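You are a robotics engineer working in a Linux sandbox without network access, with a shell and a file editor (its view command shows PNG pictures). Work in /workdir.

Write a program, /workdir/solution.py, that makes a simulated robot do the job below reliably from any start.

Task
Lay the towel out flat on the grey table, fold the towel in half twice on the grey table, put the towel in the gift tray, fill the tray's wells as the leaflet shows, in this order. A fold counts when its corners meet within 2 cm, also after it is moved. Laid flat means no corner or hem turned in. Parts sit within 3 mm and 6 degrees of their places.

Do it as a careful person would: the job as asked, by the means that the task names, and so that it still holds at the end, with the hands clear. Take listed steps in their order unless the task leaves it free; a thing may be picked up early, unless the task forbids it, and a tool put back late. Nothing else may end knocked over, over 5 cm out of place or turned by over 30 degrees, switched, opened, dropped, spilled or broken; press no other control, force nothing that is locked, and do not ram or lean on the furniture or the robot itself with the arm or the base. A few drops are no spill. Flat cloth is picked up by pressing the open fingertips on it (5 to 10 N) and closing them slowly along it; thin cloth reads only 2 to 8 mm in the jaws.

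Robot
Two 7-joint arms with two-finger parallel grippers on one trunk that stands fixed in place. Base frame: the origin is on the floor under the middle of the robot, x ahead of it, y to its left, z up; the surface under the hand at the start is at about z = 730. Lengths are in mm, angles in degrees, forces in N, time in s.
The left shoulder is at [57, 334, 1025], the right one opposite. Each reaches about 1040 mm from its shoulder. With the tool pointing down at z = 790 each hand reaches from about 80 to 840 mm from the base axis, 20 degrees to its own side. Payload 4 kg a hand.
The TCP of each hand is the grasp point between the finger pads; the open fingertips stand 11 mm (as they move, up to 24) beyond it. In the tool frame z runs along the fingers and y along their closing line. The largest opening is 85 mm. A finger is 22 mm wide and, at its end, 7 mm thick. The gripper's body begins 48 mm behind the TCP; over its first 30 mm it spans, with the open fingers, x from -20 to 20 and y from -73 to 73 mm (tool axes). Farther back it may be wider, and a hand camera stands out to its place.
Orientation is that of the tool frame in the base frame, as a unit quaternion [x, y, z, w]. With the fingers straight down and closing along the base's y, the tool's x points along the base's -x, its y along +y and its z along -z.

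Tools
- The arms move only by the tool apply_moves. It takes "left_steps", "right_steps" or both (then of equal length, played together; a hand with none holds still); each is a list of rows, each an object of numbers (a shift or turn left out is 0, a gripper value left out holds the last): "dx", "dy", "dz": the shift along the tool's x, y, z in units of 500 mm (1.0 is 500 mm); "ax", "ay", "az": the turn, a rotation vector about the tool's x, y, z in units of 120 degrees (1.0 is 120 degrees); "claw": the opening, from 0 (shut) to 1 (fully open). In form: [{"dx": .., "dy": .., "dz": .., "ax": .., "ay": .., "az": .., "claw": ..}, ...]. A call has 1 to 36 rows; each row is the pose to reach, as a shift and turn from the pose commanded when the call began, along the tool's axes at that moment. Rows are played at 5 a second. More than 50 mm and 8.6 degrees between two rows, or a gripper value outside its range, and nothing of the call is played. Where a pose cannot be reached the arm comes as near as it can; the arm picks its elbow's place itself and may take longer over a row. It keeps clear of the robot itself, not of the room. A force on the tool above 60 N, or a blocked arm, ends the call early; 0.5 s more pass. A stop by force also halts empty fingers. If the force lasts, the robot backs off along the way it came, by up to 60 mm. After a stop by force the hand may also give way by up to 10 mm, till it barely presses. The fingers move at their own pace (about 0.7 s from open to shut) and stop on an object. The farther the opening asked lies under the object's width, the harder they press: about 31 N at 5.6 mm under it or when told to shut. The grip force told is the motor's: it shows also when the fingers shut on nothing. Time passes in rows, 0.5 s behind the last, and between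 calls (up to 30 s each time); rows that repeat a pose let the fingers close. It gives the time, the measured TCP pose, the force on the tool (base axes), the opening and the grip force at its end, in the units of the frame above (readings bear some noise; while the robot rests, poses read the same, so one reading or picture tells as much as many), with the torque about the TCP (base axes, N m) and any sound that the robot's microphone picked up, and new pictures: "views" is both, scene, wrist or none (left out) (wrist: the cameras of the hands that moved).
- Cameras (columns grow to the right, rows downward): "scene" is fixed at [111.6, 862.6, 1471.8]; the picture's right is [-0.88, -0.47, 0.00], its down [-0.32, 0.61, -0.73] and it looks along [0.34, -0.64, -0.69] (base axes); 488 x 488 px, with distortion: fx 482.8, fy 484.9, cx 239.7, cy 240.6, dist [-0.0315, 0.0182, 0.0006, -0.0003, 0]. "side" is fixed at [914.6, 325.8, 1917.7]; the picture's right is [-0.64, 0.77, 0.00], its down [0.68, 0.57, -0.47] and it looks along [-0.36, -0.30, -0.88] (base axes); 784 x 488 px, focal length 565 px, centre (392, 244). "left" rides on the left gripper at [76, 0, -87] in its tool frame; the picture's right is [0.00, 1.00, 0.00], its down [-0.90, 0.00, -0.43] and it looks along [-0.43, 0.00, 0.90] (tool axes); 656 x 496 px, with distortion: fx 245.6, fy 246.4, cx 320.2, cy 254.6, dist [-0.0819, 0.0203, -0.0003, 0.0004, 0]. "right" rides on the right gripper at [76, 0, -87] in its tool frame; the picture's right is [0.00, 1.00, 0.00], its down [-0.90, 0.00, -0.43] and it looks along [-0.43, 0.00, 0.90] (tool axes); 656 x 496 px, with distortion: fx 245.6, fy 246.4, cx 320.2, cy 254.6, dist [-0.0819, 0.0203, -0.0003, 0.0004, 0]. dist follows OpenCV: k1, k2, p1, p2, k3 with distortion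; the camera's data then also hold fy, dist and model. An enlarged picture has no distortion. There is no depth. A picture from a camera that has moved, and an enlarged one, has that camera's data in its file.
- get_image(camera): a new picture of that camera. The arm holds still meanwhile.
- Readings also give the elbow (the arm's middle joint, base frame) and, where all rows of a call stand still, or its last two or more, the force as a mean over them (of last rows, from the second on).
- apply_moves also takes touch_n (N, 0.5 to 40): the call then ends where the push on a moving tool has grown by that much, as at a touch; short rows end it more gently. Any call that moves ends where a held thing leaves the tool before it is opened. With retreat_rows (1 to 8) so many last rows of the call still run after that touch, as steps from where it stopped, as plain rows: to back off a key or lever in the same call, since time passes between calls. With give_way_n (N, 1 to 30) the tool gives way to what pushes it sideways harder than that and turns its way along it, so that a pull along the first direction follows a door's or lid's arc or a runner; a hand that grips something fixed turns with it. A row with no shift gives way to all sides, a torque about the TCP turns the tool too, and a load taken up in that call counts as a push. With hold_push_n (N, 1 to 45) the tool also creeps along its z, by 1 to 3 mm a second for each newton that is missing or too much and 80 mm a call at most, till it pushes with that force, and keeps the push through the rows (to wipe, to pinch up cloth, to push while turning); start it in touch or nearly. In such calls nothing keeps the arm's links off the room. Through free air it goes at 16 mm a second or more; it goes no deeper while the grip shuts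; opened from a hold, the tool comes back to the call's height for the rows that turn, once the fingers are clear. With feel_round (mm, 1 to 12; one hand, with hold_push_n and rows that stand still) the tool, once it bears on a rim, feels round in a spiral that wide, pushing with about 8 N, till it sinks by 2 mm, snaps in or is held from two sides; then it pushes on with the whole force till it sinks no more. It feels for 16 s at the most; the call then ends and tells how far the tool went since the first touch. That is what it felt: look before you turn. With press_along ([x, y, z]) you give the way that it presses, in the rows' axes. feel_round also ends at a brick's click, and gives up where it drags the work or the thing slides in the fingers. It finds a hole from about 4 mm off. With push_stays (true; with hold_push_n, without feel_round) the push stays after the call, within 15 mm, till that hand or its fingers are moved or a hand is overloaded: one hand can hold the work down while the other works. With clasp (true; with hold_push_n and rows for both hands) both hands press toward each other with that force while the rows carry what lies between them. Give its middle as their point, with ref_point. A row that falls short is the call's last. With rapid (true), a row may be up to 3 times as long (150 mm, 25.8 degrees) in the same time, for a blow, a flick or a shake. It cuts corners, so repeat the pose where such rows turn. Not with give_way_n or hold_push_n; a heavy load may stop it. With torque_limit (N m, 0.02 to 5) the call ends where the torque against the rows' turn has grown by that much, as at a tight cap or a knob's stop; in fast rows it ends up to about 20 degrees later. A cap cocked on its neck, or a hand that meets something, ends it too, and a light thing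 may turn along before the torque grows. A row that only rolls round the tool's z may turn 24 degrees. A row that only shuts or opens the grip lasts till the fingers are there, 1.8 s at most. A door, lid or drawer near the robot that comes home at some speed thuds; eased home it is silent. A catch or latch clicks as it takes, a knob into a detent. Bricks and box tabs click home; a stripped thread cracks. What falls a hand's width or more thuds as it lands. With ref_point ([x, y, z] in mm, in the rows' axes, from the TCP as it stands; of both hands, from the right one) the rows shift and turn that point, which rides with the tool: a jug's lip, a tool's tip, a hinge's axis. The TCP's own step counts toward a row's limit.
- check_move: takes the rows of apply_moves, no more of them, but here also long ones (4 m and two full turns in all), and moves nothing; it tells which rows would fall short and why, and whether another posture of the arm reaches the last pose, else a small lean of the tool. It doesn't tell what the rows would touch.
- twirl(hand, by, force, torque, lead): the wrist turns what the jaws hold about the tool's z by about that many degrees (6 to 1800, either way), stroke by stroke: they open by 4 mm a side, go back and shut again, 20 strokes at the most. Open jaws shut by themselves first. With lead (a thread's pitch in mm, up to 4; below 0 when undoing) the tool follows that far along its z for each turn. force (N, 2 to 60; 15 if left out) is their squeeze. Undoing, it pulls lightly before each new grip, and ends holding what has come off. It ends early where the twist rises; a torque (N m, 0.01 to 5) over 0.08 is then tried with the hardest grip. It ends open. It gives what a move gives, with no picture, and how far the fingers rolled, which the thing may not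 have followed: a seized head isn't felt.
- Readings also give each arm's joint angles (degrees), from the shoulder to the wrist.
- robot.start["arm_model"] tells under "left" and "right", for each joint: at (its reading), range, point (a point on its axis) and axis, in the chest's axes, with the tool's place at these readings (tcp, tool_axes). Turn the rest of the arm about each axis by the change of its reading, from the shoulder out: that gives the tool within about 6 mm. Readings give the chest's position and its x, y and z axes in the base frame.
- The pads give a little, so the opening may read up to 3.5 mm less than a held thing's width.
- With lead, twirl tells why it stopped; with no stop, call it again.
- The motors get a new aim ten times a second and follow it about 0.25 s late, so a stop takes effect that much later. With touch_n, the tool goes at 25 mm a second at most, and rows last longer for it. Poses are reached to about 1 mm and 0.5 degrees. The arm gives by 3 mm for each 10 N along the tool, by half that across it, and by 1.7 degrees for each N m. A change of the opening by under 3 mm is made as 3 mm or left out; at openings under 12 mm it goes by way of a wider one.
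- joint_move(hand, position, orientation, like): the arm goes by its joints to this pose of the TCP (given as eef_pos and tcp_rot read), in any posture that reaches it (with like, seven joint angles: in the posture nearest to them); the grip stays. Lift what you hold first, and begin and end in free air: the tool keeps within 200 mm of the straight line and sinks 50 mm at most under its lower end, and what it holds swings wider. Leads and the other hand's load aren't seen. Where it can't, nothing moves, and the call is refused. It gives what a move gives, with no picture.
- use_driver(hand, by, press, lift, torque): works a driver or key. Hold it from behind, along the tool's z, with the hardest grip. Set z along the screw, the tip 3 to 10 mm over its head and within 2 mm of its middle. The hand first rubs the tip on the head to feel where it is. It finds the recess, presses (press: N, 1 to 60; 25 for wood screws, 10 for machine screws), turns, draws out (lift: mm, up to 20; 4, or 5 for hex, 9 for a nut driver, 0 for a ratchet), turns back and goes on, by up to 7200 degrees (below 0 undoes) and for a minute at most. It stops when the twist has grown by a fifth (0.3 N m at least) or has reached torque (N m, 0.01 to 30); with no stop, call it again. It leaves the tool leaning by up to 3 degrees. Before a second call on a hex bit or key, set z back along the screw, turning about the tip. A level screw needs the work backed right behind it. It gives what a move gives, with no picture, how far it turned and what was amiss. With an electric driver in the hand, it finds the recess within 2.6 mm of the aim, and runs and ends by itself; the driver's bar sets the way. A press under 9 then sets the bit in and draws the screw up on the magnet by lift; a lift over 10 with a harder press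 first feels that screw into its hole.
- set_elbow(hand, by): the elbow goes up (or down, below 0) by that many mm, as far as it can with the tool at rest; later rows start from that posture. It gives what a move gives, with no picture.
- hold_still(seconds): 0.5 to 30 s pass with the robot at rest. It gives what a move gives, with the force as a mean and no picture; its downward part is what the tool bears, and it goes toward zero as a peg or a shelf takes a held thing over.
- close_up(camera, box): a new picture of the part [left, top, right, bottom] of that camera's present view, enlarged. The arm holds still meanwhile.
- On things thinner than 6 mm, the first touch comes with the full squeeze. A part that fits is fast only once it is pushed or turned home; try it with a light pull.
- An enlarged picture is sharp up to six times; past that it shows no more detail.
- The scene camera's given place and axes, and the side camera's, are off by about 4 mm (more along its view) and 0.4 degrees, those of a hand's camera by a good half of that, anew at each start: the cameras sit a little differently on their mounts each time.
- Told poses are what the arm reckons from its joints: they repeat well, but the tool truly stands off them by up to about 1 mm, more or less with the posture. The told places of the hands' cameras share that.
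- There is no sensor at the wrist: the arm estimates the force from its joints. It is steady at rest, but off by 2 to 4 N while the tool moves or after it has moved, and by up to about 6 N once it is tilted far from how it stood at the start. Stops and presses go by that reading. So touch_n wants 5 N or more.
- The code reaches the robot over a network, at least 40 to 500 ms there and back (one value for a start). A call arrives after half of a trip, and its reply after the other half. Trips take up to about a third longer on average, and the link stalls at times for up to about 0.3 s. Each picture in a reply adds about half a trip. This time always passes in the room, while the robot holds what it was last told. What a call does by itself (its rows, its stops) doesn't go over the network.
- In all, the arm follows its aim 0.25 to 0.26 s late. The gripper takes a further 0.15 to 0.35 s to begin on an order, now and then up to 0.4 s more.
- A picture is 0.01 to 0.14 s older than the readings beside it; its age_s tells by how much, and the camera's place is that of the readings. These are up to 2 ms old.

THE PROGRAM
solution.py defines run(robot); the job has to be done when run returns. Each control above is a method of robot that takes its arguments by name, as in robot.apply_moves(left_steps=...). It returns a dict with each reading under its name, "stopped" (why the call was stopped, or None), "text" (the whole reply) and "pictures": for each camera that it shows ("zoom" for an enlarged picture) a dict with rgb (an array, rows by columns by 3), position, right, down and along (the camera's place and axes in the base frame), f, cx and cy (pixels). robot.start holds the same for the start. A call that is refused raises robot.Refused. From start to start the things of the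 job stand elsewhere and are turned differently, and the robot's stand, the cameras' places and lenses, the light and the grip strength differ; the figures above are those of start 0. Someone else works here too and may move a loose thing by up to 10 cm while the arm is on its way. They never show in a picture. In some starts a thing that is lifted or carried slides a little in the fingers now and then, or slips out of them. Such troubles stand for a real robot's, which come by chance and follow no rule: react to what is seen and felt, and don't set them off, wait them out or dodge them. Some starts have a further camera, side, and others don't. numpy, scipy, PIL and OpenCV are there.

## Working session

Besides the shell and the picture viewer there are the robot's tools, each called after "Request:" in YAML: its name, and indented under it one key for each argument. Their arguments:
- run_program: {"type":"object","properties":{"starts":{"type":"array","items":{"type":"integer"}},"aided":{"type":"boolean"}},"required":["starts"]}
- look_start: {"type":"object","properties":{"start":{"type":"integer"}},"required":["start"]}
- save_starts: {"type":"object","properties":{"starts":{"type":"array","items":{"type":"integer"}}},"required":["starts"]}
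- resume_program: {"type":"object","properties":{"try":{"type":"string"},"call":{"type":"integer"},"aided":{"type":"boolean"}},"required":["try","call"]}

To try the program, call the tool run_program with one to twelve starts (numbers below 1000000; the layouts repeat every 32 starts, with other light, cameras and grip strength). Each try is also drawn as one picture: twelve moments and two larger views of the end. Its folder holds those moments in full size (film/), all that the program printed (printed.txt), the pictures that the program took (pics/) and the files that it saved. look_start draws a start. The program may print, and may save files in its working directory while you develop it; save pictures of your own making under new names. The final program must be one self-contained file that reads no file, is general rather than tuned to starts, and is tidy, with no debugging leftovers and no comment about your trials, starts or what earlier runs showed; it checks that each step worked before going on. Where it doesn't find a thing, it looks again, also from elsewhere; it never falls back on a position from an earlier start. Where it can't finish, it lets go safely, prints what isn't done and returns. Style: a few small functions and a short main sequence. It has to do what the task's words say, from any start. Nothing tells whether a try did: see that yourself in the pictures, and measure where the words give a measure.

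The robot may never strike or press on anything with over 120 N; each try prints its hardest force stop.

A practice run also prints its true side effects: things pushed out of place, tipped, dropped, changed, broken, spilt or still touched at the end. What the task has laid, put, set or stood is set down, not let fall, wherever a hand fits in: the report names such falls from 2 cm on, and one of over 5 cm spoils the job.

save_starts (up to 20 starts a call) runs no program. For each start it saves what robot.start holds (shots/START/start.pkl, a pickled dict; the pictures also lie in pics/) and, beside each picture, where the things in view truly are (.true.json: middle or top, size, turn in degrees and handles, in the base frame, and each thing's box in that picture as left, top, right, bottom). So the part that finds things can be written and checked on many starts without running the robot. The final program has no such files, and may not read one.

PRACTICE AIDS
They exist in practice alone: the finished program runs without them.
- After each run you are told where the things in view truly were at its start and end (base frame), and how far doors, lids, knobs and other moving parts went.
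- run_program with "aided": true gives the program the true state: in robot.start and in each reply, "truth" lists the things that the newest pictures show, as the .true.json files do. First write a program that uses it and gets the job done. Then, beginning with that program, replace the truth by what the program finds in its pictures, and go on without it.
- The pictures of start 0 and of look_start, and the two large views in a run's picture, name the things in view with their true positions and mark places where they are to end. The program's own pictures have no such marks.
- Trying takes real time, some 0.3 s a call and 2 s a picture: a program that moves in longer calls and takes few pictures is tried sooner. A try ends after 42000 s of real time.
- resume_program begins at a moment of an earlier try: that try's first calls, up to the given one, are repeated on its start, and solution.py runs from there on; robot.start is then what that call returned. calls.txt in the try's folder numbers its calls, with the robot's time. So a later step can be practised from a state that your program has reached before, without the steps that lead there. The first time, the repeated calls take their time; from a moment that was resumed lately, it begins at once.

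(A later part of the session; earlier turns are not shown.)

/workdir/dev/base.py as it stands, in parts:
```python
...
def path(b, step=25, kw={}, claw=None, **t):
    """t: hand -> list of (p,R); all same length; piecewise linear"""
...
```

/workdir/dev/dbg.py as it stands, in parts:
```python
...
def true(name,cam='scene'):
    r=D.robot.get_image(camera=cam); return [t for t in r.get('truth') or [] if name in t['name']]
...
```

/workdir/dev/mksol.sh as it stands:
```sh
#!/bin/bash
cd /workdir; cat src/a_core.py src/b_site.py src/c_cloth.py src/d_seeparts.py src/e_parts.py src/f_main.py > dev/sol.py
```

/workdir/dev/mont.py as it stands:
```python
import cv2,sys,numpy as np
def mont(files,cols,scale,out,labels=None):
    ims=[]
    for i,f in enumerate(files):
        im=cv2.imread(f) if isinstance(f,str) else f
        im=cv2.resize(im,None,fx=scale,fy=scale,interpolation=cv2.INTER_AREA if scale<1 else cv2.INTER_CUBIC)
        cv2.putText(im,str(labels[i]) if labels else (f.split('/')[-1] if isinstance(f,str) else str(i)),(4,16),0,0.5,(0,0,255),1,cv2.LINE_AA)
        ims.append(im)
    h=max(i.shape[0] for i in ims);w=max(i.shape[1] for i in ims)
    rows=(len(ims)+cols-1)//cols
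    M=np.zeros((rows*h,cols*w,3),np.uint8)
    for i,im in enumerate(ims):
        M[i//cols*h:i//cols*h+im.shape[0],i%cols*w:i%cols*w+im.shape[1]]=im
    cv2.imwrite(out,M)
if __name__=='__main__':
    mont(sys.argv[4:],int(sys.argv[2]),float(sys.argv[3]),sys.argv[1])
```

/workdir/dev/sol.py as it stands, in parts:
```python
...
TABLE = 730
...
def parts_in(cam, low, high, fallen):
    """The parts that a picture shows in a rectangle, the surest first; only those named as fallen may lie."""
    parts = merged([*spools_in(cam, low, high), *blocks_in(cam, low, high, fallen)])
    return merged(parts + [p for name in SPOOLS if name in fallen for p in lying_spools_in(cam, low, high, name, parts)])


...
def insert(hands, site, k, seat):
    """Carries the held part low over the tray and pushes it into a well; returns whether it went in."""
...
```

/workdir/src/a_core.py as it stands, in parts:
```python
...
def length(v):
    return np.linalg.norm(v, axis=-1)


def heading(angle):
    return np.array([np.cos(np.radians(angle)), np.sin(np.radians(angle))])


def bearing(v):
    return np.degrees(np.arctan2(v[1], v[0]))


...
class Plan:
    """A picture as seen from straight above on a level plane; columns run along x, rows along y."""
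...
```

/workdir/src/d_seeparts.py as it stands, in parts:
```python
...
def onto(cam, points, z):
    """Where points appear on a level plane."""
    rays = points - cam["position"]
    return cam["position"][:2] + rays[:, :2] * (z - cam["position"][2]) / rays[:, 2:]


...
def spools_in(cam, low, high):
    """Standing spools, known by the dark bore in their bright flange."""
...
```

View /workdir/m.jpg

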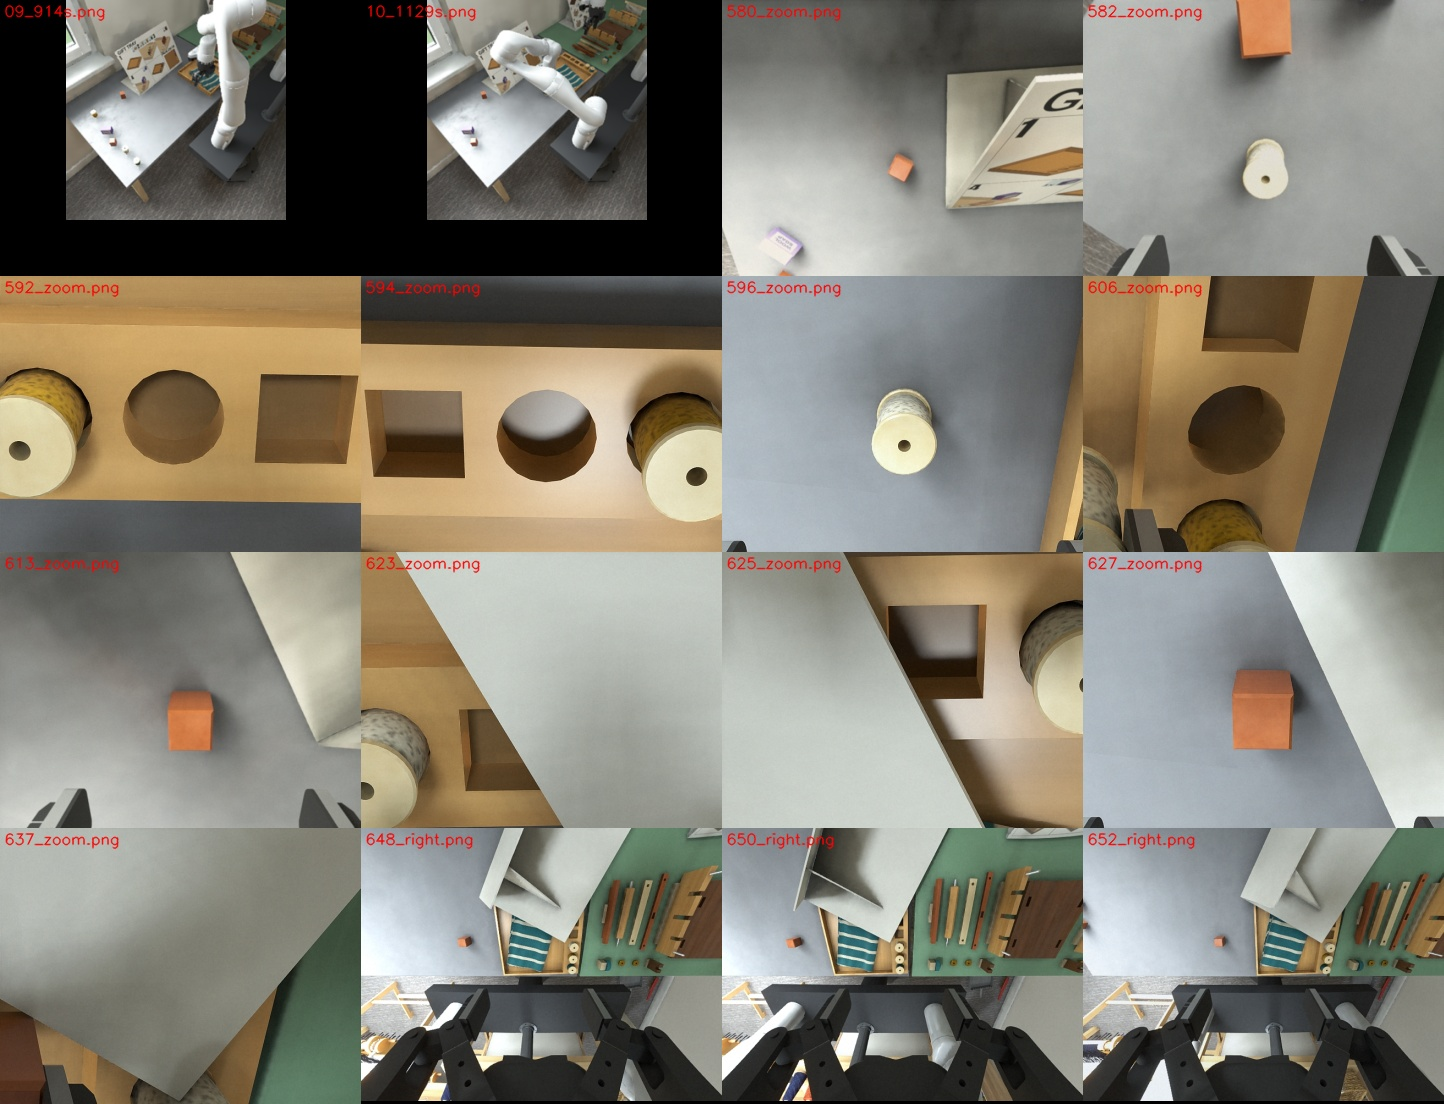

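```bash
cd /workdir; dev/mksol.sh; cat > dev/rp.py <<'E'
import sys,glob,json,os,re,numpy as np,cv2
sys.path.insert(0,'/workdir/dev'); import sol
from sol import *
def pics(run):
    d='/workdir/runs/'+run; o=[]
    for f in sorted(glob.glob(d+'/pics/*.json'),key=lambda f:int(os.path.basename(f).split('_')[0])):
        if 'true' in f: continue
        c=json.load(open(f))
        if 'position' not in c: continue
        c={k:np.array(v) if isinstance(v,list) else v for k,v in c.items()}; c['file']=f[:-5]+'.png'; c['n']=int(os.path.basename(f).split('_')[0]); c['kind']=os.path.basename(f)[:-5].split('_')[1]; o.append(c)
    return o
def load(c):
    c['rgb']=cv2.imread(c['file'])[...,::-1].copy(); return c
def centre(c,z=TABLE):
    H,W=c['rgb'].shape[:2]; r=c['along']+c['right']*(W/2-c['cx'])/c['f']+c['down']*(H/2-c['cy'])/c['f']; return (c['position']+r*(z-c['position'][2])/r[2])[:2]
if __name__=='__main__':
    lo=int(sys.argv[2]) if len(sys.argv)>2 else 0; hi=int(sys.argv[3]) if len(sys.argv)>3 else 9999
    for c in pics(sys.argv[1]):
        if c['kind']=='zoom' and lo<=c['n']<=hi and abs(c['position'][2]-1132)<14:
            load(c); m=c['position'][:2]-(60,0); low,high=m-(185,200),m+(185,260)
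            P=parts_in(c,low,high,())
            print(c['n'],c['position'][:2].round(),' '.join('%s(%d,%d)d%.1f%s'%(p.kind[:2],*p.xy,p.doubt,np.round(p.threads,2).tolist() if p.kind=='spool' else '') for p in P))
E
python3 dev/rp.py 143_start210; echo; python3 dev/rp.py 143_start202 0 440
```

```text
7 [404. 162.] sp(341,164)d0.0[] sp(467,265)d0.0[[0.25999999046325684, -0.7300000190734863]] sp(237,7)d0.1[[-0.07999999821186066, 0.09000000357627869]] ce(483,90)d0.4 ce(249,184)d0.4
10 [684. 162.] sp(467,264)d0.1[[0.20000000298023224, -0.75]] so(548,118)d0.3 ce(482,89)d0.4
12 [ 404. -140.] sp(239,8)d0.1[[-0.0, -0.10999999940395355]]
15 [ 685. -140.] 
17 [405.  41.] sp(341,164)d0.0[[-0.30000001192092896, -0.05000000074505806]] sp(237,8)d0.1[[-0.07999999821186066, 0.11999999731779099]] ce(482,90)d0.4 ce(248,184)d0.5
20 [685.  41.] sp(467,264)d0.1[[0.23999999463558197, -0.8500000238418579]] ce(482,89)d0.4 so(548,118)d0.6
72 [405. 161.] sp(399,320)d0.0[[0.07000000029802322, -0.1599999964237213]] sp(467,264)d0.0[[0.2800000011920929, -0.7099999785423279]] sp(339,259)d0.0[[-0.20999999344348907, -0.05000000074505806]] ce(371,216)d0.4
74 [685. 161.] sp(467,264)d0.1[[0.17000000178813934, -0.6899999976158142]] so(548,118)d0.4 ce(625,79)d0.4
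299 [404. 160.] sp(339,258)d0.0[[-0.27000001072883606, -0.03999999910593033]] sp(399,319)d0.0[[0.029999999329447746, -0.1599999964237213]] sp(467,264)d0.0[[0.23000000417232513, -0.7099999785423279]]
301 [686. 160.] sp(467,264)d0.0[[0.10999999940395355, -0.6700000166893005]] so(624,169)d0.2 ce(625,79)d0.4 ce(551,257)d0.4
363 [ 433. -475.] sp(257,-588)d0.2[[-0.44999998807907104, -0.07000000029802322]]
366 [406. 161.] sp(399,320)d0.0[[0.05000000074505806, -0.15000000596046448]] sp(322,140)d0.0[[-0.07999999821186066, 0.07000000029802322]]
368 [686. 162.] so(624,170)d0.3 ce(551,257)d0.4 ce(625,79)d0.4
451 [ 424. -476.] sp(248,-592)d0.2[[-0.4699999988079071, -0.05999999865889549]] sp(289,-592)d0.3[[0.09000000357627869, -0.1899999976158142]]
453 [404. 158.] sp(356,75)d0.0[[-0.07999999821186066, -0.07999999821186066]]
455 [683. 157.] so(624,169)d0.3 ce(552,257)d0.4 ce(625,79)d0.4

8 [500. 261.] sp(590,210)d0.0[[0.23999999463558197, -0.6499999761581421]] sp(539,319)d0.0[] sp(439,237)d0.0[] ce(578,381)d0.4 ce(473,401)d0.5
10 [777. 262.] sp(591,211)d0.2[[0.2199999988079071, -0.7699999809265137]] so(669,277)d0.4 ce(579,383)d0.5
13 [501. -43.] 
15 [749. -24.] so(695,-91)d1.7
18 [501. 137.] sp(440,236)d0.0[[0.05000000074505806, -0.14000000059604645]] sp(590,209)d0.0[[0.23999999463558197, -0.6399999856948853]] sp(540,318)d0.0[[-0.4300000071525574, -0.009999999776482582]]
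20 [770. 140.] sp(592,211)d0.0[[0.23000000417232513, -0.7900000214576721]] so(670,276)d0.4
260 [501. 260.] sp(404,357)d0.0[[0.03999999910593033, -0.11999999731779099]] ce(578,381)d0.4 ce(474,401)d0.6
262 [777. 260.] sp(719,208)d0.0[] sp(659,357)d0.0[[-0.3799999952316284, 0.009999999776482582]] so(717,300)d0.3 ce(579,383)d0.5
264 [501. -45.] 
266 [749. -26.] 
269 [501. 134.] sp(405,356)d0.0[[0.05000000074505806, -0.14000000059604645]]
271 [769. 138.] sp(720,207)d0.0[] sp(660,357)d0.1[[-0.5099999904632568, 0.019999999552965164]] so(717,299)d0.5
305 [ 534. -375.] sp(350,-488)d0.2[[-0.47999998927116394, -0.029999999329447746]]
308 [500. 260.] sp(404,357)d0.0[[0.03999999910593033, -0.11999999731779099]] ce(578,381)d0.5 ce(474,401)d0.5
310 [777. 260.] sp(719,208)d0.1[] so(717,300)d0.3 ce(579,383)d0.5
312 [500. -45.] 
314 [748. -26.] 
316 [500. 135.] sp(405,357)d0.0[[0.05000000074505806, -0.14000000059604645]]
318 [769. 138.] sp(720,207)d0.0[] so(718,299)d0.5
321 [ 533. -374.] sp(350,-488)d0.2[[-0.47999998927116394, -0.029999999329447746]]
323 [500. 261.] sp(404,357)d0.0[[0.03999999910593033, -0.12999999523162842]] ce(578,381)d0.4 ce(473,401)d0.5
325 [777. 260.] sp(719,207)d0.0[] so(717,299)d0.3 ce(579,383)d0.5
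327 [501. -45.] 
329 [748. -26.] 
331 [500. 135.] sp(405,356)d0.1[[0.05000000074505806, -0.14000000059604645]]
334 [770. 138.] sp(720,207)d0.0[] so(718,299)d0.5
336 [ 533. -374.] sp(350,-488)d0.2[[-0.47999998927116394, -0.029999999329447746]]
338 [501. 260.] sp(404,357)d0.0[[0.03999999910593033, -0.11999999731779099]] ce(578,381)d0.4 ce(474,401)d0.6
340 [777. 261.] sp(719,208)d0.0[] so(717,300)d0.4 ce(579,383)d0.5
342 [500. -45.] 
347 [501. 136.] sp(405,356)d0.0[[0.05000000074505806, -0.14000000059604645]]
349 [770. 138.] sp(720,207)d0.0[] so(718,299)d0.5
351 [ 534. -374.] sp(350,-488)d0.2[[-0.47999998927116394, -0.029999999329447746]]
353 [501. 261.] sp(404,358)d0.0[[0.03999999910593033, -0.11999999731779099]] ce(578,381)d0.4 ce(474,401)d0.6
355 [777. 261.] sp(719,208)d0.0[] so(717,300)d0.4 ce(579,383)d0.5
357 [501. -45.] 
359 [748. -25.] 
362 [500. 136.] sp(404,357)d0.1[[0.05000000074505806, -0.14000000059604645]]
364 [769. 139.] sp(720,207)d0.0[] so(718,299)d0.4
366 [ 533. -374.] sp(350,-488)d0.1[[-0.4699999988079071, -0.019999999552965164]]
368 [501. 261.] sp(404,357)d0.0[[0.03999999910593033, -0.11999999731779099]] ce(578,381)d0.4 ce(474,401)d0.6
370 [778. 261.] sp(719,208)d0.0[] so(717,299)d0.3 ce(579,383)d0.5
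372 [501. -45.] 
374 [748. -26.] 
377 [501. 136.] sp(405,357)d0.1[[0.05000000074505806, -0.14000000059604645]]
379 [769. 138.] sp(720,207)d0.0[] so(718,299)d0.5
381 [ 534. -374.] sp(350,-488)d0.1[[-0.4699999988079071, -0.029999999329447746]]
383 [500. 262.] sp(404,357)d0.1[[0.03999999910593033, -0.11999999731779099]] ce(578,381)d0.5 ce(473,401)d0.6
385 [777. 262.] sp(719,208)d0.0[] so(717,300)d0.3 ce(579,383)d0.5
387 [501. -44.] 
389 [748. -25.] 
391 [500. 136.] sp(405,357)d0.0[[0.05000000074505806, -0.14000000059604645]]
394 [770. 139.] sp(720,207)d0.0[] so(717,299)d0.4
396 [ 534. -374.] sp(350,-488)d0.2[[-0.47999998927116394, -0.029999999329447746]]
398 [500. 261.] sp(404,357)d0.0[[0.019999999552965164, -0.11999999731779099]] ce(578,381)d0.5 ce(474,401)d0.5
400 [778. 262.] sp(719,208)d0.0[] so(717,300)d0.4 ce(579,383)d0.5
402 [501. -44.] 
406 [501. 136.] sp(405,357)d0.1[[0.05000000074505806, -0.14000000059604645]]
409 [769. 140.] sp(720,207)d0.0[] so(718,299)d0.5
411 [ 533. -374.] sp(350,-488)d0.2[[-0.47999998927116394, -0.029999999329447746]]
413 [502. 261.] sp(404,358)d0.0[[0.03999999910593033, -0.11999999731779099]] ce(578,382)d0.4 ce(474,401)d0.6
415 [778. 261.] sp(719,208)d0.0[] so(717,300)d0.3 ce(579,383)d0.5
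417 [500. -44.] 
421 [501. 136.] sp(405,357)d0.0[[0.05000000074505806, -0.14000000059604645]]
423 [770. 139.] sp(720,207)d0.0[] so(717,299)d0.5
426 [ 533. -374.] sp(350,-488)d0.2[[-0.47999998927116394, -0.029999999329447746]]
428 [501. 262.] sp(404,358)d0.0[[0.03999999910593033, -0.11999999731779099]] ce(578,381)d0.5 ce(474,401)d0.6
430 [778. 262.] sp(719,208)d0.0[] so(717,300)d0.3 ce(580,383)d0.5
432 [501. -44.] 
436 [500. 136.] sp(405,356)d0.0[[0.05000000074505806, -0.14000000059604645]]
438 [769. 139.] sp(720,207)d0.0[] so(718,299)d0.5
440 [ 533. -374.] sp(350,-488)d0.2[[-0.46000000834465027, -0.029999999329447746]]
```

```bash
cd /workdir; python3 - <<'E'
import sys; sys.path.insert(0,'dev')
from rp import *
P=pics('143_start200'); k=[i for i,c in enumerate(P) if c['kind']=='zoom' and abs(c['position'][2]-1132)<14 and c['n']>300][0]
print(' '.join('%d%s(%d,%d,%d)'%(c['n'],c['kind'][0]*(c['kind']!='zoom'),*centre(c),c['position'][2]-730) for c in P[k-8:]))
E
```

```text
Traceback (most recent call last):
  File "<stdin>", line 4, in <module>
  File "<stdin>", line 4, in <genexpr>
  File "/workdir/dev/rp.py", line 15, in centre
    H,W=c['rgb'].shape[:2]; r=c['along']+c['right']*(W/2-c['cx'])/c['f']+c['down']*(H/2-c['cy'])/c['f']; return (c['position']+r*(z-c['position'][2])/r[2])[:2]
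        ~^^^^^^^
KeyError: 'rgb'
```

```bash
cd /workdir; sed -i "s/H,W=c\['rgb'\].shape\[:2\]; r=/H,W=496,656; r=/" dev/rp.py; python3 - <<'E'
import sys; sys.path.insert(0,'dev')
from rp import *
P=pics('143_start200')
print(len(P),' '.join('%d%s(%d,%d,%d)'%(c['n'],c['kind'][0]*(c['kind']!='zoom'),*centre(c),c['position'][2]-730) for c in P[-40:]))
E
tail -3 runs/143_start200/calls.txt; python3 dev/mont.py m.jpg 2 1.2 runs/143_start200/film/1[01]*.png
```

```text
200 978(378,-529,212) 980(412,80,225) 990(361,-549,174) 1000r(282,-437,482) 1002(441,-542,295) 1004(459,-424,396) 1006(439,218,401) 1009(720,219,401) 1011(439,-78,403) 1013(693,-48,416) 1015(438,100,402) 1017(715,103,404) 1019(367,-542,212) 1021(369,-529,212) 1023(414,81,229) 1033(360,-549,174) 1043r(291,-441,485) 1045(439,-537,298) 1048(463,-423,398) 1050(437,225,402) 1052(718,224,402) 1054(369,-540,215) 1056(371,-527,215) 1058(420,80,230) 1068(362,-544,176) 1075(502,303,219) 1084(406,-546,215) 1086(409,-532,215) 1088(411,80,229) 1098(405,-546,175) 1105(683,171,220) 1114(448,-547,215) 1116(450,-534,215) 1118(411,81,230) 1128(444,-552,175) 1134(615,301,220) 1143(499,-556,214) 1145(503,-543,214) 1147(410,79,228) 1157(496,-560,175)
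1086 2855.5 s apply_moves
1087 2856.6 s apply_moves
1088 2858.2 s apply_moves
```

View /workdir/runs/143_start200/film.png

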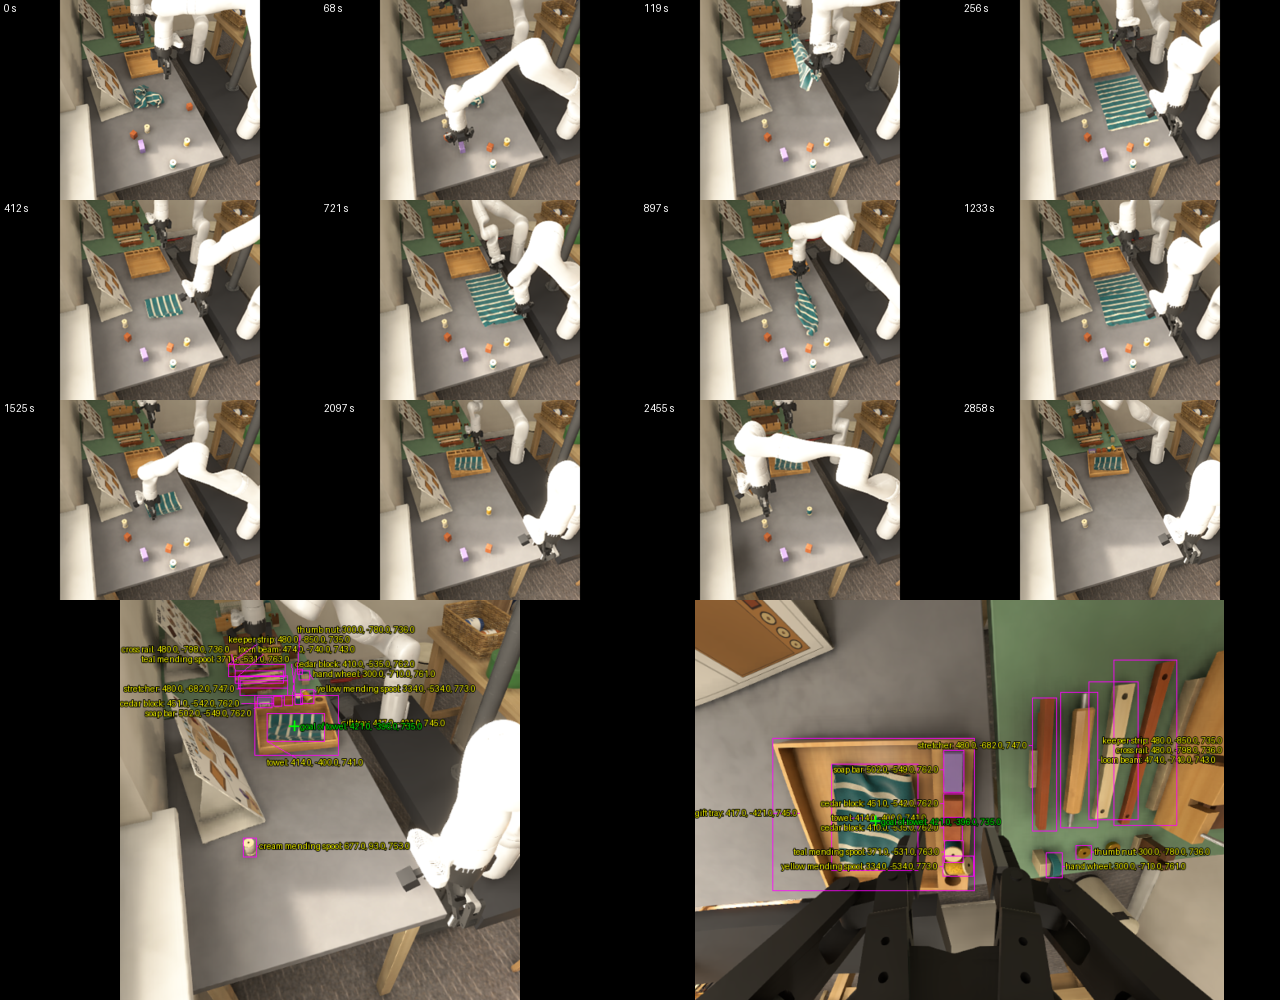

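```bash
cd /workdir; python3 - <<'E'
import sys; sys.path.insert(0,'dev')
from rp import *
P=pics('143_start200')
print(' '.join('%d%s(%d,%d,%d)'%(c['n'],c['kind'][0]*(c['kind']!='zoom'),*centre(c),c['position'][2]-730) for c in P[-125:-38]))
Q=[c for c in P if c['n']>640 and c['kind']=='zoom' and (centre(c)[1]<-400 or c['position'][2]<980) and c['n']<1080]
print(len(Q)); ims=[]
for c in Q[-63:]:
    im=cv2.resize(load(c)['rgb'][...,::-1],(180,136),interpolation=cv2.INTER_AREA); cv2.putText(im,str(c['n']),(3,14),0,.5,(0,0,255),2); ims.append(im)
while len(ims)%9: ims.append(ims[0]*0)
cv2.imwrite('m.jpg',np.vstack([np.hstack(ims[i:i+9]) for i in range(0,len(ims),9)]))
E
```

```text
636(416,-79,478) 638(410,26,479) 640(350,-199,289) 642(355,59,289) 661(458,-27,429) 663(359,53,290) 670(371,52,289) 677(370,51,289) 683(370,59,289) 685r(303,-446,484) 687(465,-543,297) 689(457,-24,429) 701r(303,-443,484) 703(465,-541,298) 705(472,-397,328) 707(354,-358,288) 714(362,-363,288) 721(362,-356,289) 723(471,-397,328) 725(439,211,400) 727(718,212,398) 729(439,-95,400) 731(690,-58,412) 734(438,84,399) 736(716,87,400) 738(504,382,218) 747(311,-546,215) 749(315,-534,214) 751(411,80,230) 761(308,-556,177) 770(396,310,218) 779(349,-546,212) 781(354,-534,212) 783(411,80,229) 796r(298,-443,485) 798(463,-543,299) 800(467,-426,399) 802(439,210,398) 804(720,211,397) 806(440,-96,398) 809(690,-58,411) 811(439,84,398) 813(715,86,400) 815(410,-257,217) 824(467,-425,399) 826(439,211,400) 828(718,211,400) 830(440,-95,400) 832(691,-60,413) 834(436,84,400) 836(716,88,402) 838(419,-141,219) 847(347,-546,215) 850(347,-534,215) 852(410,79,230) 862(339,-557,177) 872r(298,-440,482) 874(452,-536,295) 876(464,-422,395) 878(341,-533,325) 889(439,217,401) 891(719,216,399) 893(439,-84,401) 895(696,-54,414) 897(439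,96,401) 899(716,100,402) 901(336,-538,215) 903(338,-526,216) 905(422,82,231) 916r(291,-440,485) 918(451,-538,298) 920(462,-421,398) 922(438,216,400) 924(719,216,399) 927(438,-85,400) 929(694,-54,412) 931(438,95,400) 933(714,99,401) 935(393,93,220) 944(336,-539,214) 946(341,-528,214) 948(430,83,230) 958(331,-548,177) 967(397,319,220) 976(375,-541,212) 978(378,-529,212) 980(412,80,225)
51
```

View /workdir/m.jpg

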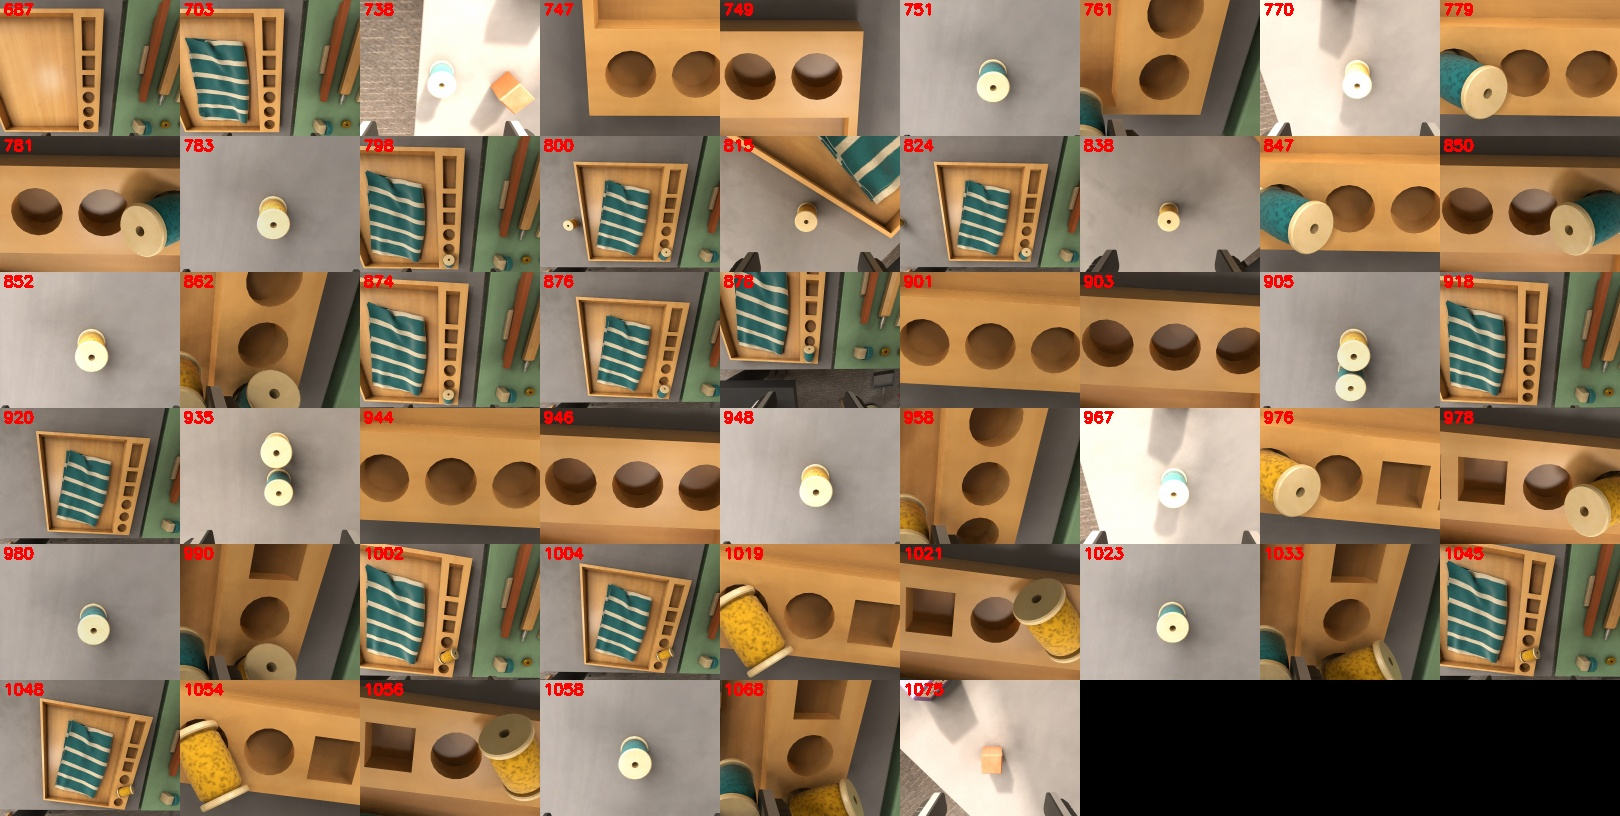

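View /workdir/runs/143_start209/film.png

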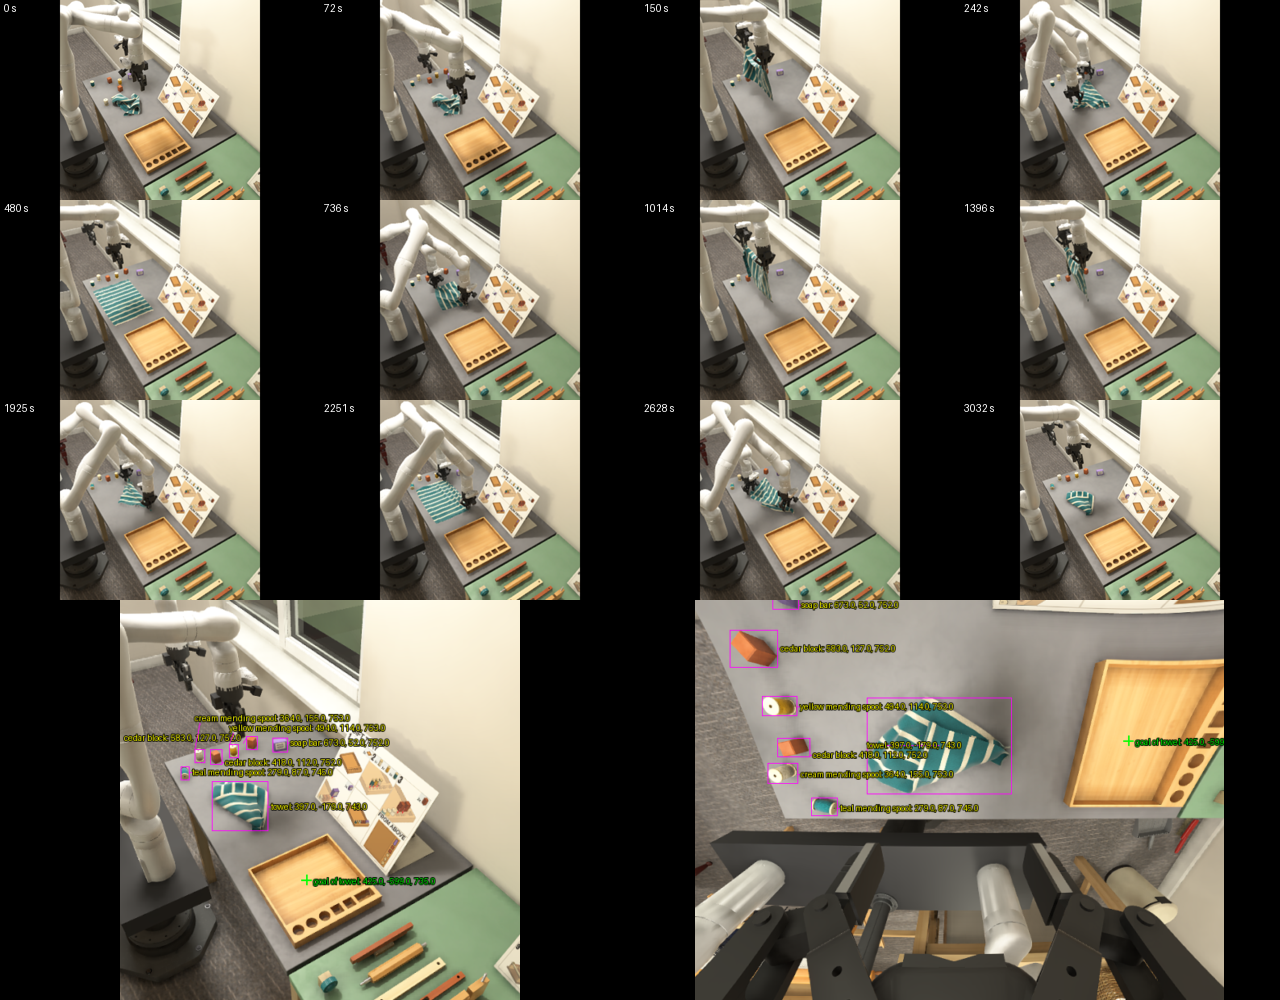

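```bash
cd /workdir; awk '$2>280 && $2<425 {printf "%s:%s%s ",$1,$2,($4=="apply_moves"?"":substr($4,1,1))}' runs/143_start209/calls.txt; echo; python3 - <<'E'
import sys; sys.path.insert(0,'dev')
from rp import *
P=pics('143_start209')
print(' '.join('%d%s(%d,%d,%d)'%(c['n'],c['kind'][0]*(c['kind']!='zoom'),*centre(c),c['position'][2]-730) for c in P[:60]))
E
ls dev | tr '\n' ' '
```

```text
149:281.6 150:282.6 151:288.6 152:290.0 153:291.2 154:294.6 155:294.7c 156:299.3 157:302.3 158:306.1 159:306.2c 160:309.8 161:309.9c 162:315.7 163:315.8c 164:320.2 165:322.0 166:325.0 167:326.4 168:327.2 169:329.2 170:330.6 171:333.6 172:333.7c 173:338.1 174:339.9 175:343.1 176:344.6 177:347.6 178:348.6 179:354.6 180:356.0 181:357.4 182:360.8 183:360.9c 184:365.3 185:367.1 186:370.1 187:371.5 188:374.6 189:375.6 190:381.5 191:382.9 192:384.1 193:387.5 194:387.6c 195:391.9 196:394.9 197:398.8 198:398.9c 199:402.4 200:402.6c 201:408.4 202:408.6c 203:413.4 204:415.2 205:418.8 206:420.2 207:421.0 208:422.8 209:424.0 
0l(622,-63,362) 0s(848,-454,1062) 0s(521,-170,1552) 0r(525,-461,439) 3r(339,-316,485) 5l(282,-46,486) 7(433,12,400) 10(701,25,408) 13(434,-286,398) 15(714,-287,398) 18(434,-108,400) 20(686,-72,413) 23(491,9,219) 34(299,-162,220) 45(436,-69,217) 57(422,75,217) 68(603,47,219) 79(454,-217,428) 106(454,-218,429) 123(452,-217,429) 144(455,-217,428) 161(453,-220,428) 177(453,-217,428) 190(454,-217,429) 195(454,-218,428) 197(412,-270,478) 199(411,-167,478) 209(453,-216,429) 221(454,-217,428) 234(455,-214,427) 238(453,-217,428) 240(411,-271,478) 243(409,-166,478) 252(455,-215,427) 266(456,-217,427) 270(453,-216,428) 277(454,-218,427) 279(409,-270,478) 281(409,-167,477) 292(454,-215,427) 308(453,-217,428) 328(452,-219,429) 345(453,-215,428) 358(454,-217,429) 363(453,-217,428) 365(411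,-269,478) 367(408,-164,478) 377(453,-217,428) 392(453,-219,429) 409(453,-218,428) 426(454,-217,428) 442(454,-219,428) 456(453,-218,428) 469(455,-218,427) 473(455,-218,428) 486(454,-217,427) 490(454,-219,428) 504(454,-220,427) 516(454,-216,427) 529(454,-218,427)
base.py build.sh clean_143.py cn.py cn2.py cn3.py cn_034.pkl cn_049.pkl coh.py cur.py dbg.py e1.py e2.py e3.py e4.py e5.py fl.py hm.pkl hm.py hm2.py hm3.py kin.py lf.py lf.sh lg.sh m.jpg m.png m1.jpg m1.png m2.png mk.sh mksol.sh mkt.sh mont.py names.py pl.py r1.py r2.py r3.py rc.py rows.py rp.py s1.py s2.py s3.py s4.py s5.py s6.py s7.py s8.py se.py sh.py sh.sh sh2.py shear.py sk.py sk2.py sk3.py sol.py src_before_B src_before_C src_before_D src_before_E src_before_F src_before_G summ.py summ.txt summ2.py t1.py t2.py t3.py t4.py t5.py t6.py t7.py t8.py t9.py tm.py v1.py v2.py v2m.py w1.py x1.py x10.py x11.py x12.py x13.py x14.py x15.py x16.py x17.py x2.py x3.py x4.py x5.py x6.py x7.py x8.py x9.py xh.py y1.py y10.py y2.py y3.py y4.py y5.py y6.py y7.py y8.py y9.py yh.py z1.py z10.py z11.py z12.py z13.py z14.py z2.py z3.py z4.py z5.py z6.py z7.py z8.py z8b.py z9.py zh.py zp.py 
```

```bash
cd /workdir; grep -l 'fill_wells' dev/*.py | tr '\n' ' '; echo; f=$(grep -l 'fill_wells' dev/[a-z][0-9]*.py | tail -1); echo $f; cat $f | head -30; python3 - <<'E'
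import glob
for d in sorted(glob.glob('/workdir/runs/143_start*')):
    L=[l.split() for l in open(d+'/calls.txt')]; T=[float(l[1]) for l in L]; K=[l[3] for l in L]
    o=[]
    for i in range(len(L)-6):
        # insertion: grip calls, long carry, close_up, then moves
        if K[i]=='close_up' and K[i-9:i].count('apply_moves')>=8 and i>len(L)*.5 and 1.9<T[i+1]-T[i]<2.8:
            j=i+2; dur=[]
            while j<len(L) and K[j]=='apply_moves' and len(dur)<4: dur.append(T[j]-T[j-1]); j+=1
            o.append('/'.join('%.0f'%x for x in dur[:3]))
    print(d[-3:],' '.join(o))
E
```

```text
dev/clean_143.py dev/sol.py dev/x7.py 
dev/x7.py
def site_of(x,y):
    s=Site.__new__(Site); s.tray=np.array([x,y,0.]); s.right,s.far=y+143,x+153; s.near=x-190; s.left=y+845; s.middle=np.array([(s.near+s.far)/2,s.right+245]); return s
def run(robot):
    hands=Hands(robot); site=site_of(475,-375)
    site.measure_tray(hands,0); lies_in_tray(hands,site)
    fill_wells(hands,site); leaflet()
_ins=insert; DROPPED=set()
def insert(hands,site,k,seat):
    if k in DROPPED: return _ins(hands,site,k,seat)
    DROPPED.add(k); s=hands.aim['right']; at=site.in_tray(np.array([(10,60),(-90,40),(0,20),(30,50),(-20,-20),(20,70)][k]))
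    hands.move({'right':[shifted(s,z=42),pose(at+(0,60),s[2]+42,s[3])]}); hands.move({'right':pose(at-(0,80),s[2]+42,s[3])},claw=60,step=30); hands.grip(['right'],0); return False
200   2/11/18  1/18/17   1/13/18 2/2/1 2/17/17  1/18/17 2/8/2 2/3/1 3/2/2 3/2/1 2/3/1 3/2/2
201  2/5/2 2/8/2 2/7/2 2/4/2 2/2/1 3/2/2 3/1/1
202  2/19/2
203   1/6/1 1/7/1 1/6/1 1/17/17
204 1/8/1 1/2/1 2/8/1 2/7/1 3/1/1 3/1/1 3/1/1
205   1/9/1 3/1/1 1/17/12  1/12/17 1/19/2 1/8/1 3/1/1
206   2/12/9 3/1/1 3/1/1 2/17/17 1/7/1 2/1/1
207   2/12/16  3/1/2 3/2/2 2/8/2 1/2/1 3/2/2 1/3/1 2/2/2 2/3/1 3/1/2
208 1/18/2 1/3/1 1/7/1 2/8/1 3/1/1 3/2/1 2/1/2
209 
210 3/1/1  1/18/2 1/17/17 3/1/1 3/1/1 3/1/1 3/1/1
211  2/2/1  1/6/1  2/2/1 1/17/17 3/1/1 3/1/1 2/1/1 2/1/1
```

```bash
cd /workdir; grep -H ' insert ' runs/*/log.txt | sed 's#runs/##; s#/log.txt:# #' | awk '{r=$1; $1=$2=$3=""; a[r]=a[r] $0 ";"} END{for(r in a) print r,a[r]}' | sort | sed 's/True//g; s/  */ /g; s/, /,/g' | cut -c1-260 | tail -24
```

```text
034_start11 0 [0.4,-1.6,0.1]; 1 [-0.1,-0.0,0.3]; 2 [-0.2,-0.2,-0.4]; 3 [-0.2,-0.3,-0.4]; 4 [0.7,0.5,0.1]; 5 [-0.3,0.4,0.6];
034_start19 0 [-0.4,3.7,-0.4]; 1 [-1.9,4.3,-0.4]; 2 [2.2,0.5,0.1]; 3 [0.2,0.3,-1.2]; 4 [0.5,0.6,-2.0]; 5 [-1.6,-3.2,-1.6];
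049_start15 0 [-0.2,0.6,-0.1]; 1 False [-2.2,-0.4,10.1]; 1 False [-0.6,-0.4,10.9]; 1 [-2.6,6.1,1.1]; 2 [-0.2,3.8,-1.5]; 3 [0.0,0.3,0.3]; 4 [-1.5,0.8,-0.2]; 5 [0.1,0.1,-0.3];
049_start2 0 [0.0,-0.6,0.2]; 1 [-0.0,-0.4,-0.3]; 2 [-1.3,-1.7,-1.1]; 3 [-2.1,-0.2,0.5]; 4 [-0.0,0.2,-1.3]; 5 [0.1,-0.5,-1.4];
049_start23 0 [0.3,-0.2,-3.0]; 1 [0.0,0.8,0.7]; 2 [0.1,0.0,-0.5]; 3 [0.4,-0.3,1.1]; 4 [0.0,-0.4,1.5]; 5 [-1.6,-0.2,1.1];
049_start9 0 [3.8,0.8,-0.5]; 1 False [5.4,3.3,11.9]; 1 [0.1,-0.2,0.0]; 2 [-1.5,-1.5,1.1]; 3 [-0.1,0.1,-0.6]; 4 [-0.3,-1.0,5.7]; 5 [0.5,0.3,-0.2];
```

```bash
cd /workdir; python3 - <<'E'
import json,glob,numpy as np
o=[]
for s in range(32):
    A={}
    parts=[]
    for f in glob.glob(f'shots/{s}/pics/*.true.json'):
        T=json.load(open(f)); T=T if isinstance(T,list) else T.get('things',T)
        for t in T:
            if 'centre' in t:
                A[t['name']]=t
                if any(k in t['name'] for k in('cedar','soap','spool')): parts.append(tuple(t['centre'][:2]))
    if 'gift tray leaflet' not in A or 'gift tray' not in A: o.append(f'{s}:?'); continue
    L=A['gift tray leaflet']; tr=np.array(A['gift tray']['centre'][:2]); a=np.radians(L['yaw']); u=np.array([np.cos(a),np.sin(a)]); v=np.array([-u[1],u[0]]); c=np.array(L['centre'][:2])
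    d=[np.linalg.norm(np.maximum(abs(np.array([(p-c)@u,(p-c)@v]))-np.array(L['size'][:2])/2,0)) for p in map(np.array,set(parts))]
    cs=np.array([c+i*u*210+j*v*96 for i in(1,-1) for j in(1,-1)])
    o.append('%d:end%d,x%d,d%d'%(s,cs[:,1].max()-tr[1]-143,cs[:,0].min()-tr[0]-153,min(d)))
print(' '.join(o))
E
```

```text
0:end229,x58,d229 1:end314,x11,d116 2:? 3:end137,x34,d308 4:? 5:end225,x59,d321 6:end192,x21,d161 7:end250,x28,d264 8:end309,x36,d167 9:end145,x17,d365 10:end223,x11,d232 11:end315,x18,d162 12:end277,x28,d147 13:? 14:end257,x8,d134 15:end241,x9,d205 16:end152,x21,d365 17:end198,x55,d296 18:end156,x71,d300 19:end263,x14,d269 20:end288,x79,d166 21:end137,x16,d307 22:end183,x29,d263 23:end130,x35,d225 24:end270,x13,d181 25:end243,x52,d297 26:end315,x8,d186 27:end134,x71,d345 28:end237,x4,d225 29:end175,x45,d326 30:end203,x16,d307 31:end156,x23,d237
```

```bash
cd /workdir; python3 - <<'E'
import sys; sys.path.insert(0,'dev')
from rp import *
P={c['n']:c for c in pics('143_start210')}; ims=[]
for n,xy in ((366,(322,140)),(453,(356,75)),(7,(237,7)),(17,(237,8)),(72,(339,259)),(72,(399,320))):
    c=load(P[n]); xy=np.array(xy,float); s=[p for p in spools_in(c,xy-60,xy+60)][0]; xy=s.xy
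    plan=Plan(c,xy-40,xy+40,776,3); im=plan.rgb[...,::-1].copy()
    facing=bearing(c['position'][:2]-xy); pts=np.array([[*(xy+12*heading(facing+a)),TABLE+z] for a in(-30,0,30) for z in range(8,36,3)]); pl=onto(c,pts,776); pl=pl[length(pl-xy)>18]
    for q in pl: cv2.circle(im,tuple(int(v) for v in (q-plan.low)*3),1,(0,0,255),-1)
    print(n,np.round(s.threads,2),len(pl)); ims.append(im[:240,:240])
cv2.imwrite('m.jpg',np.hstack(ims))
E
```

```text
366 [[-0.06  0.07]] 7
453 [[-0.08 -0.08]] 10
7 [[-0.09  0.1 ]] 28
17 [[-0.09  0.13]] 24
72 [[-0.2  -0.06]] 16
72 [[ 0.07 -0.16]] 24
```

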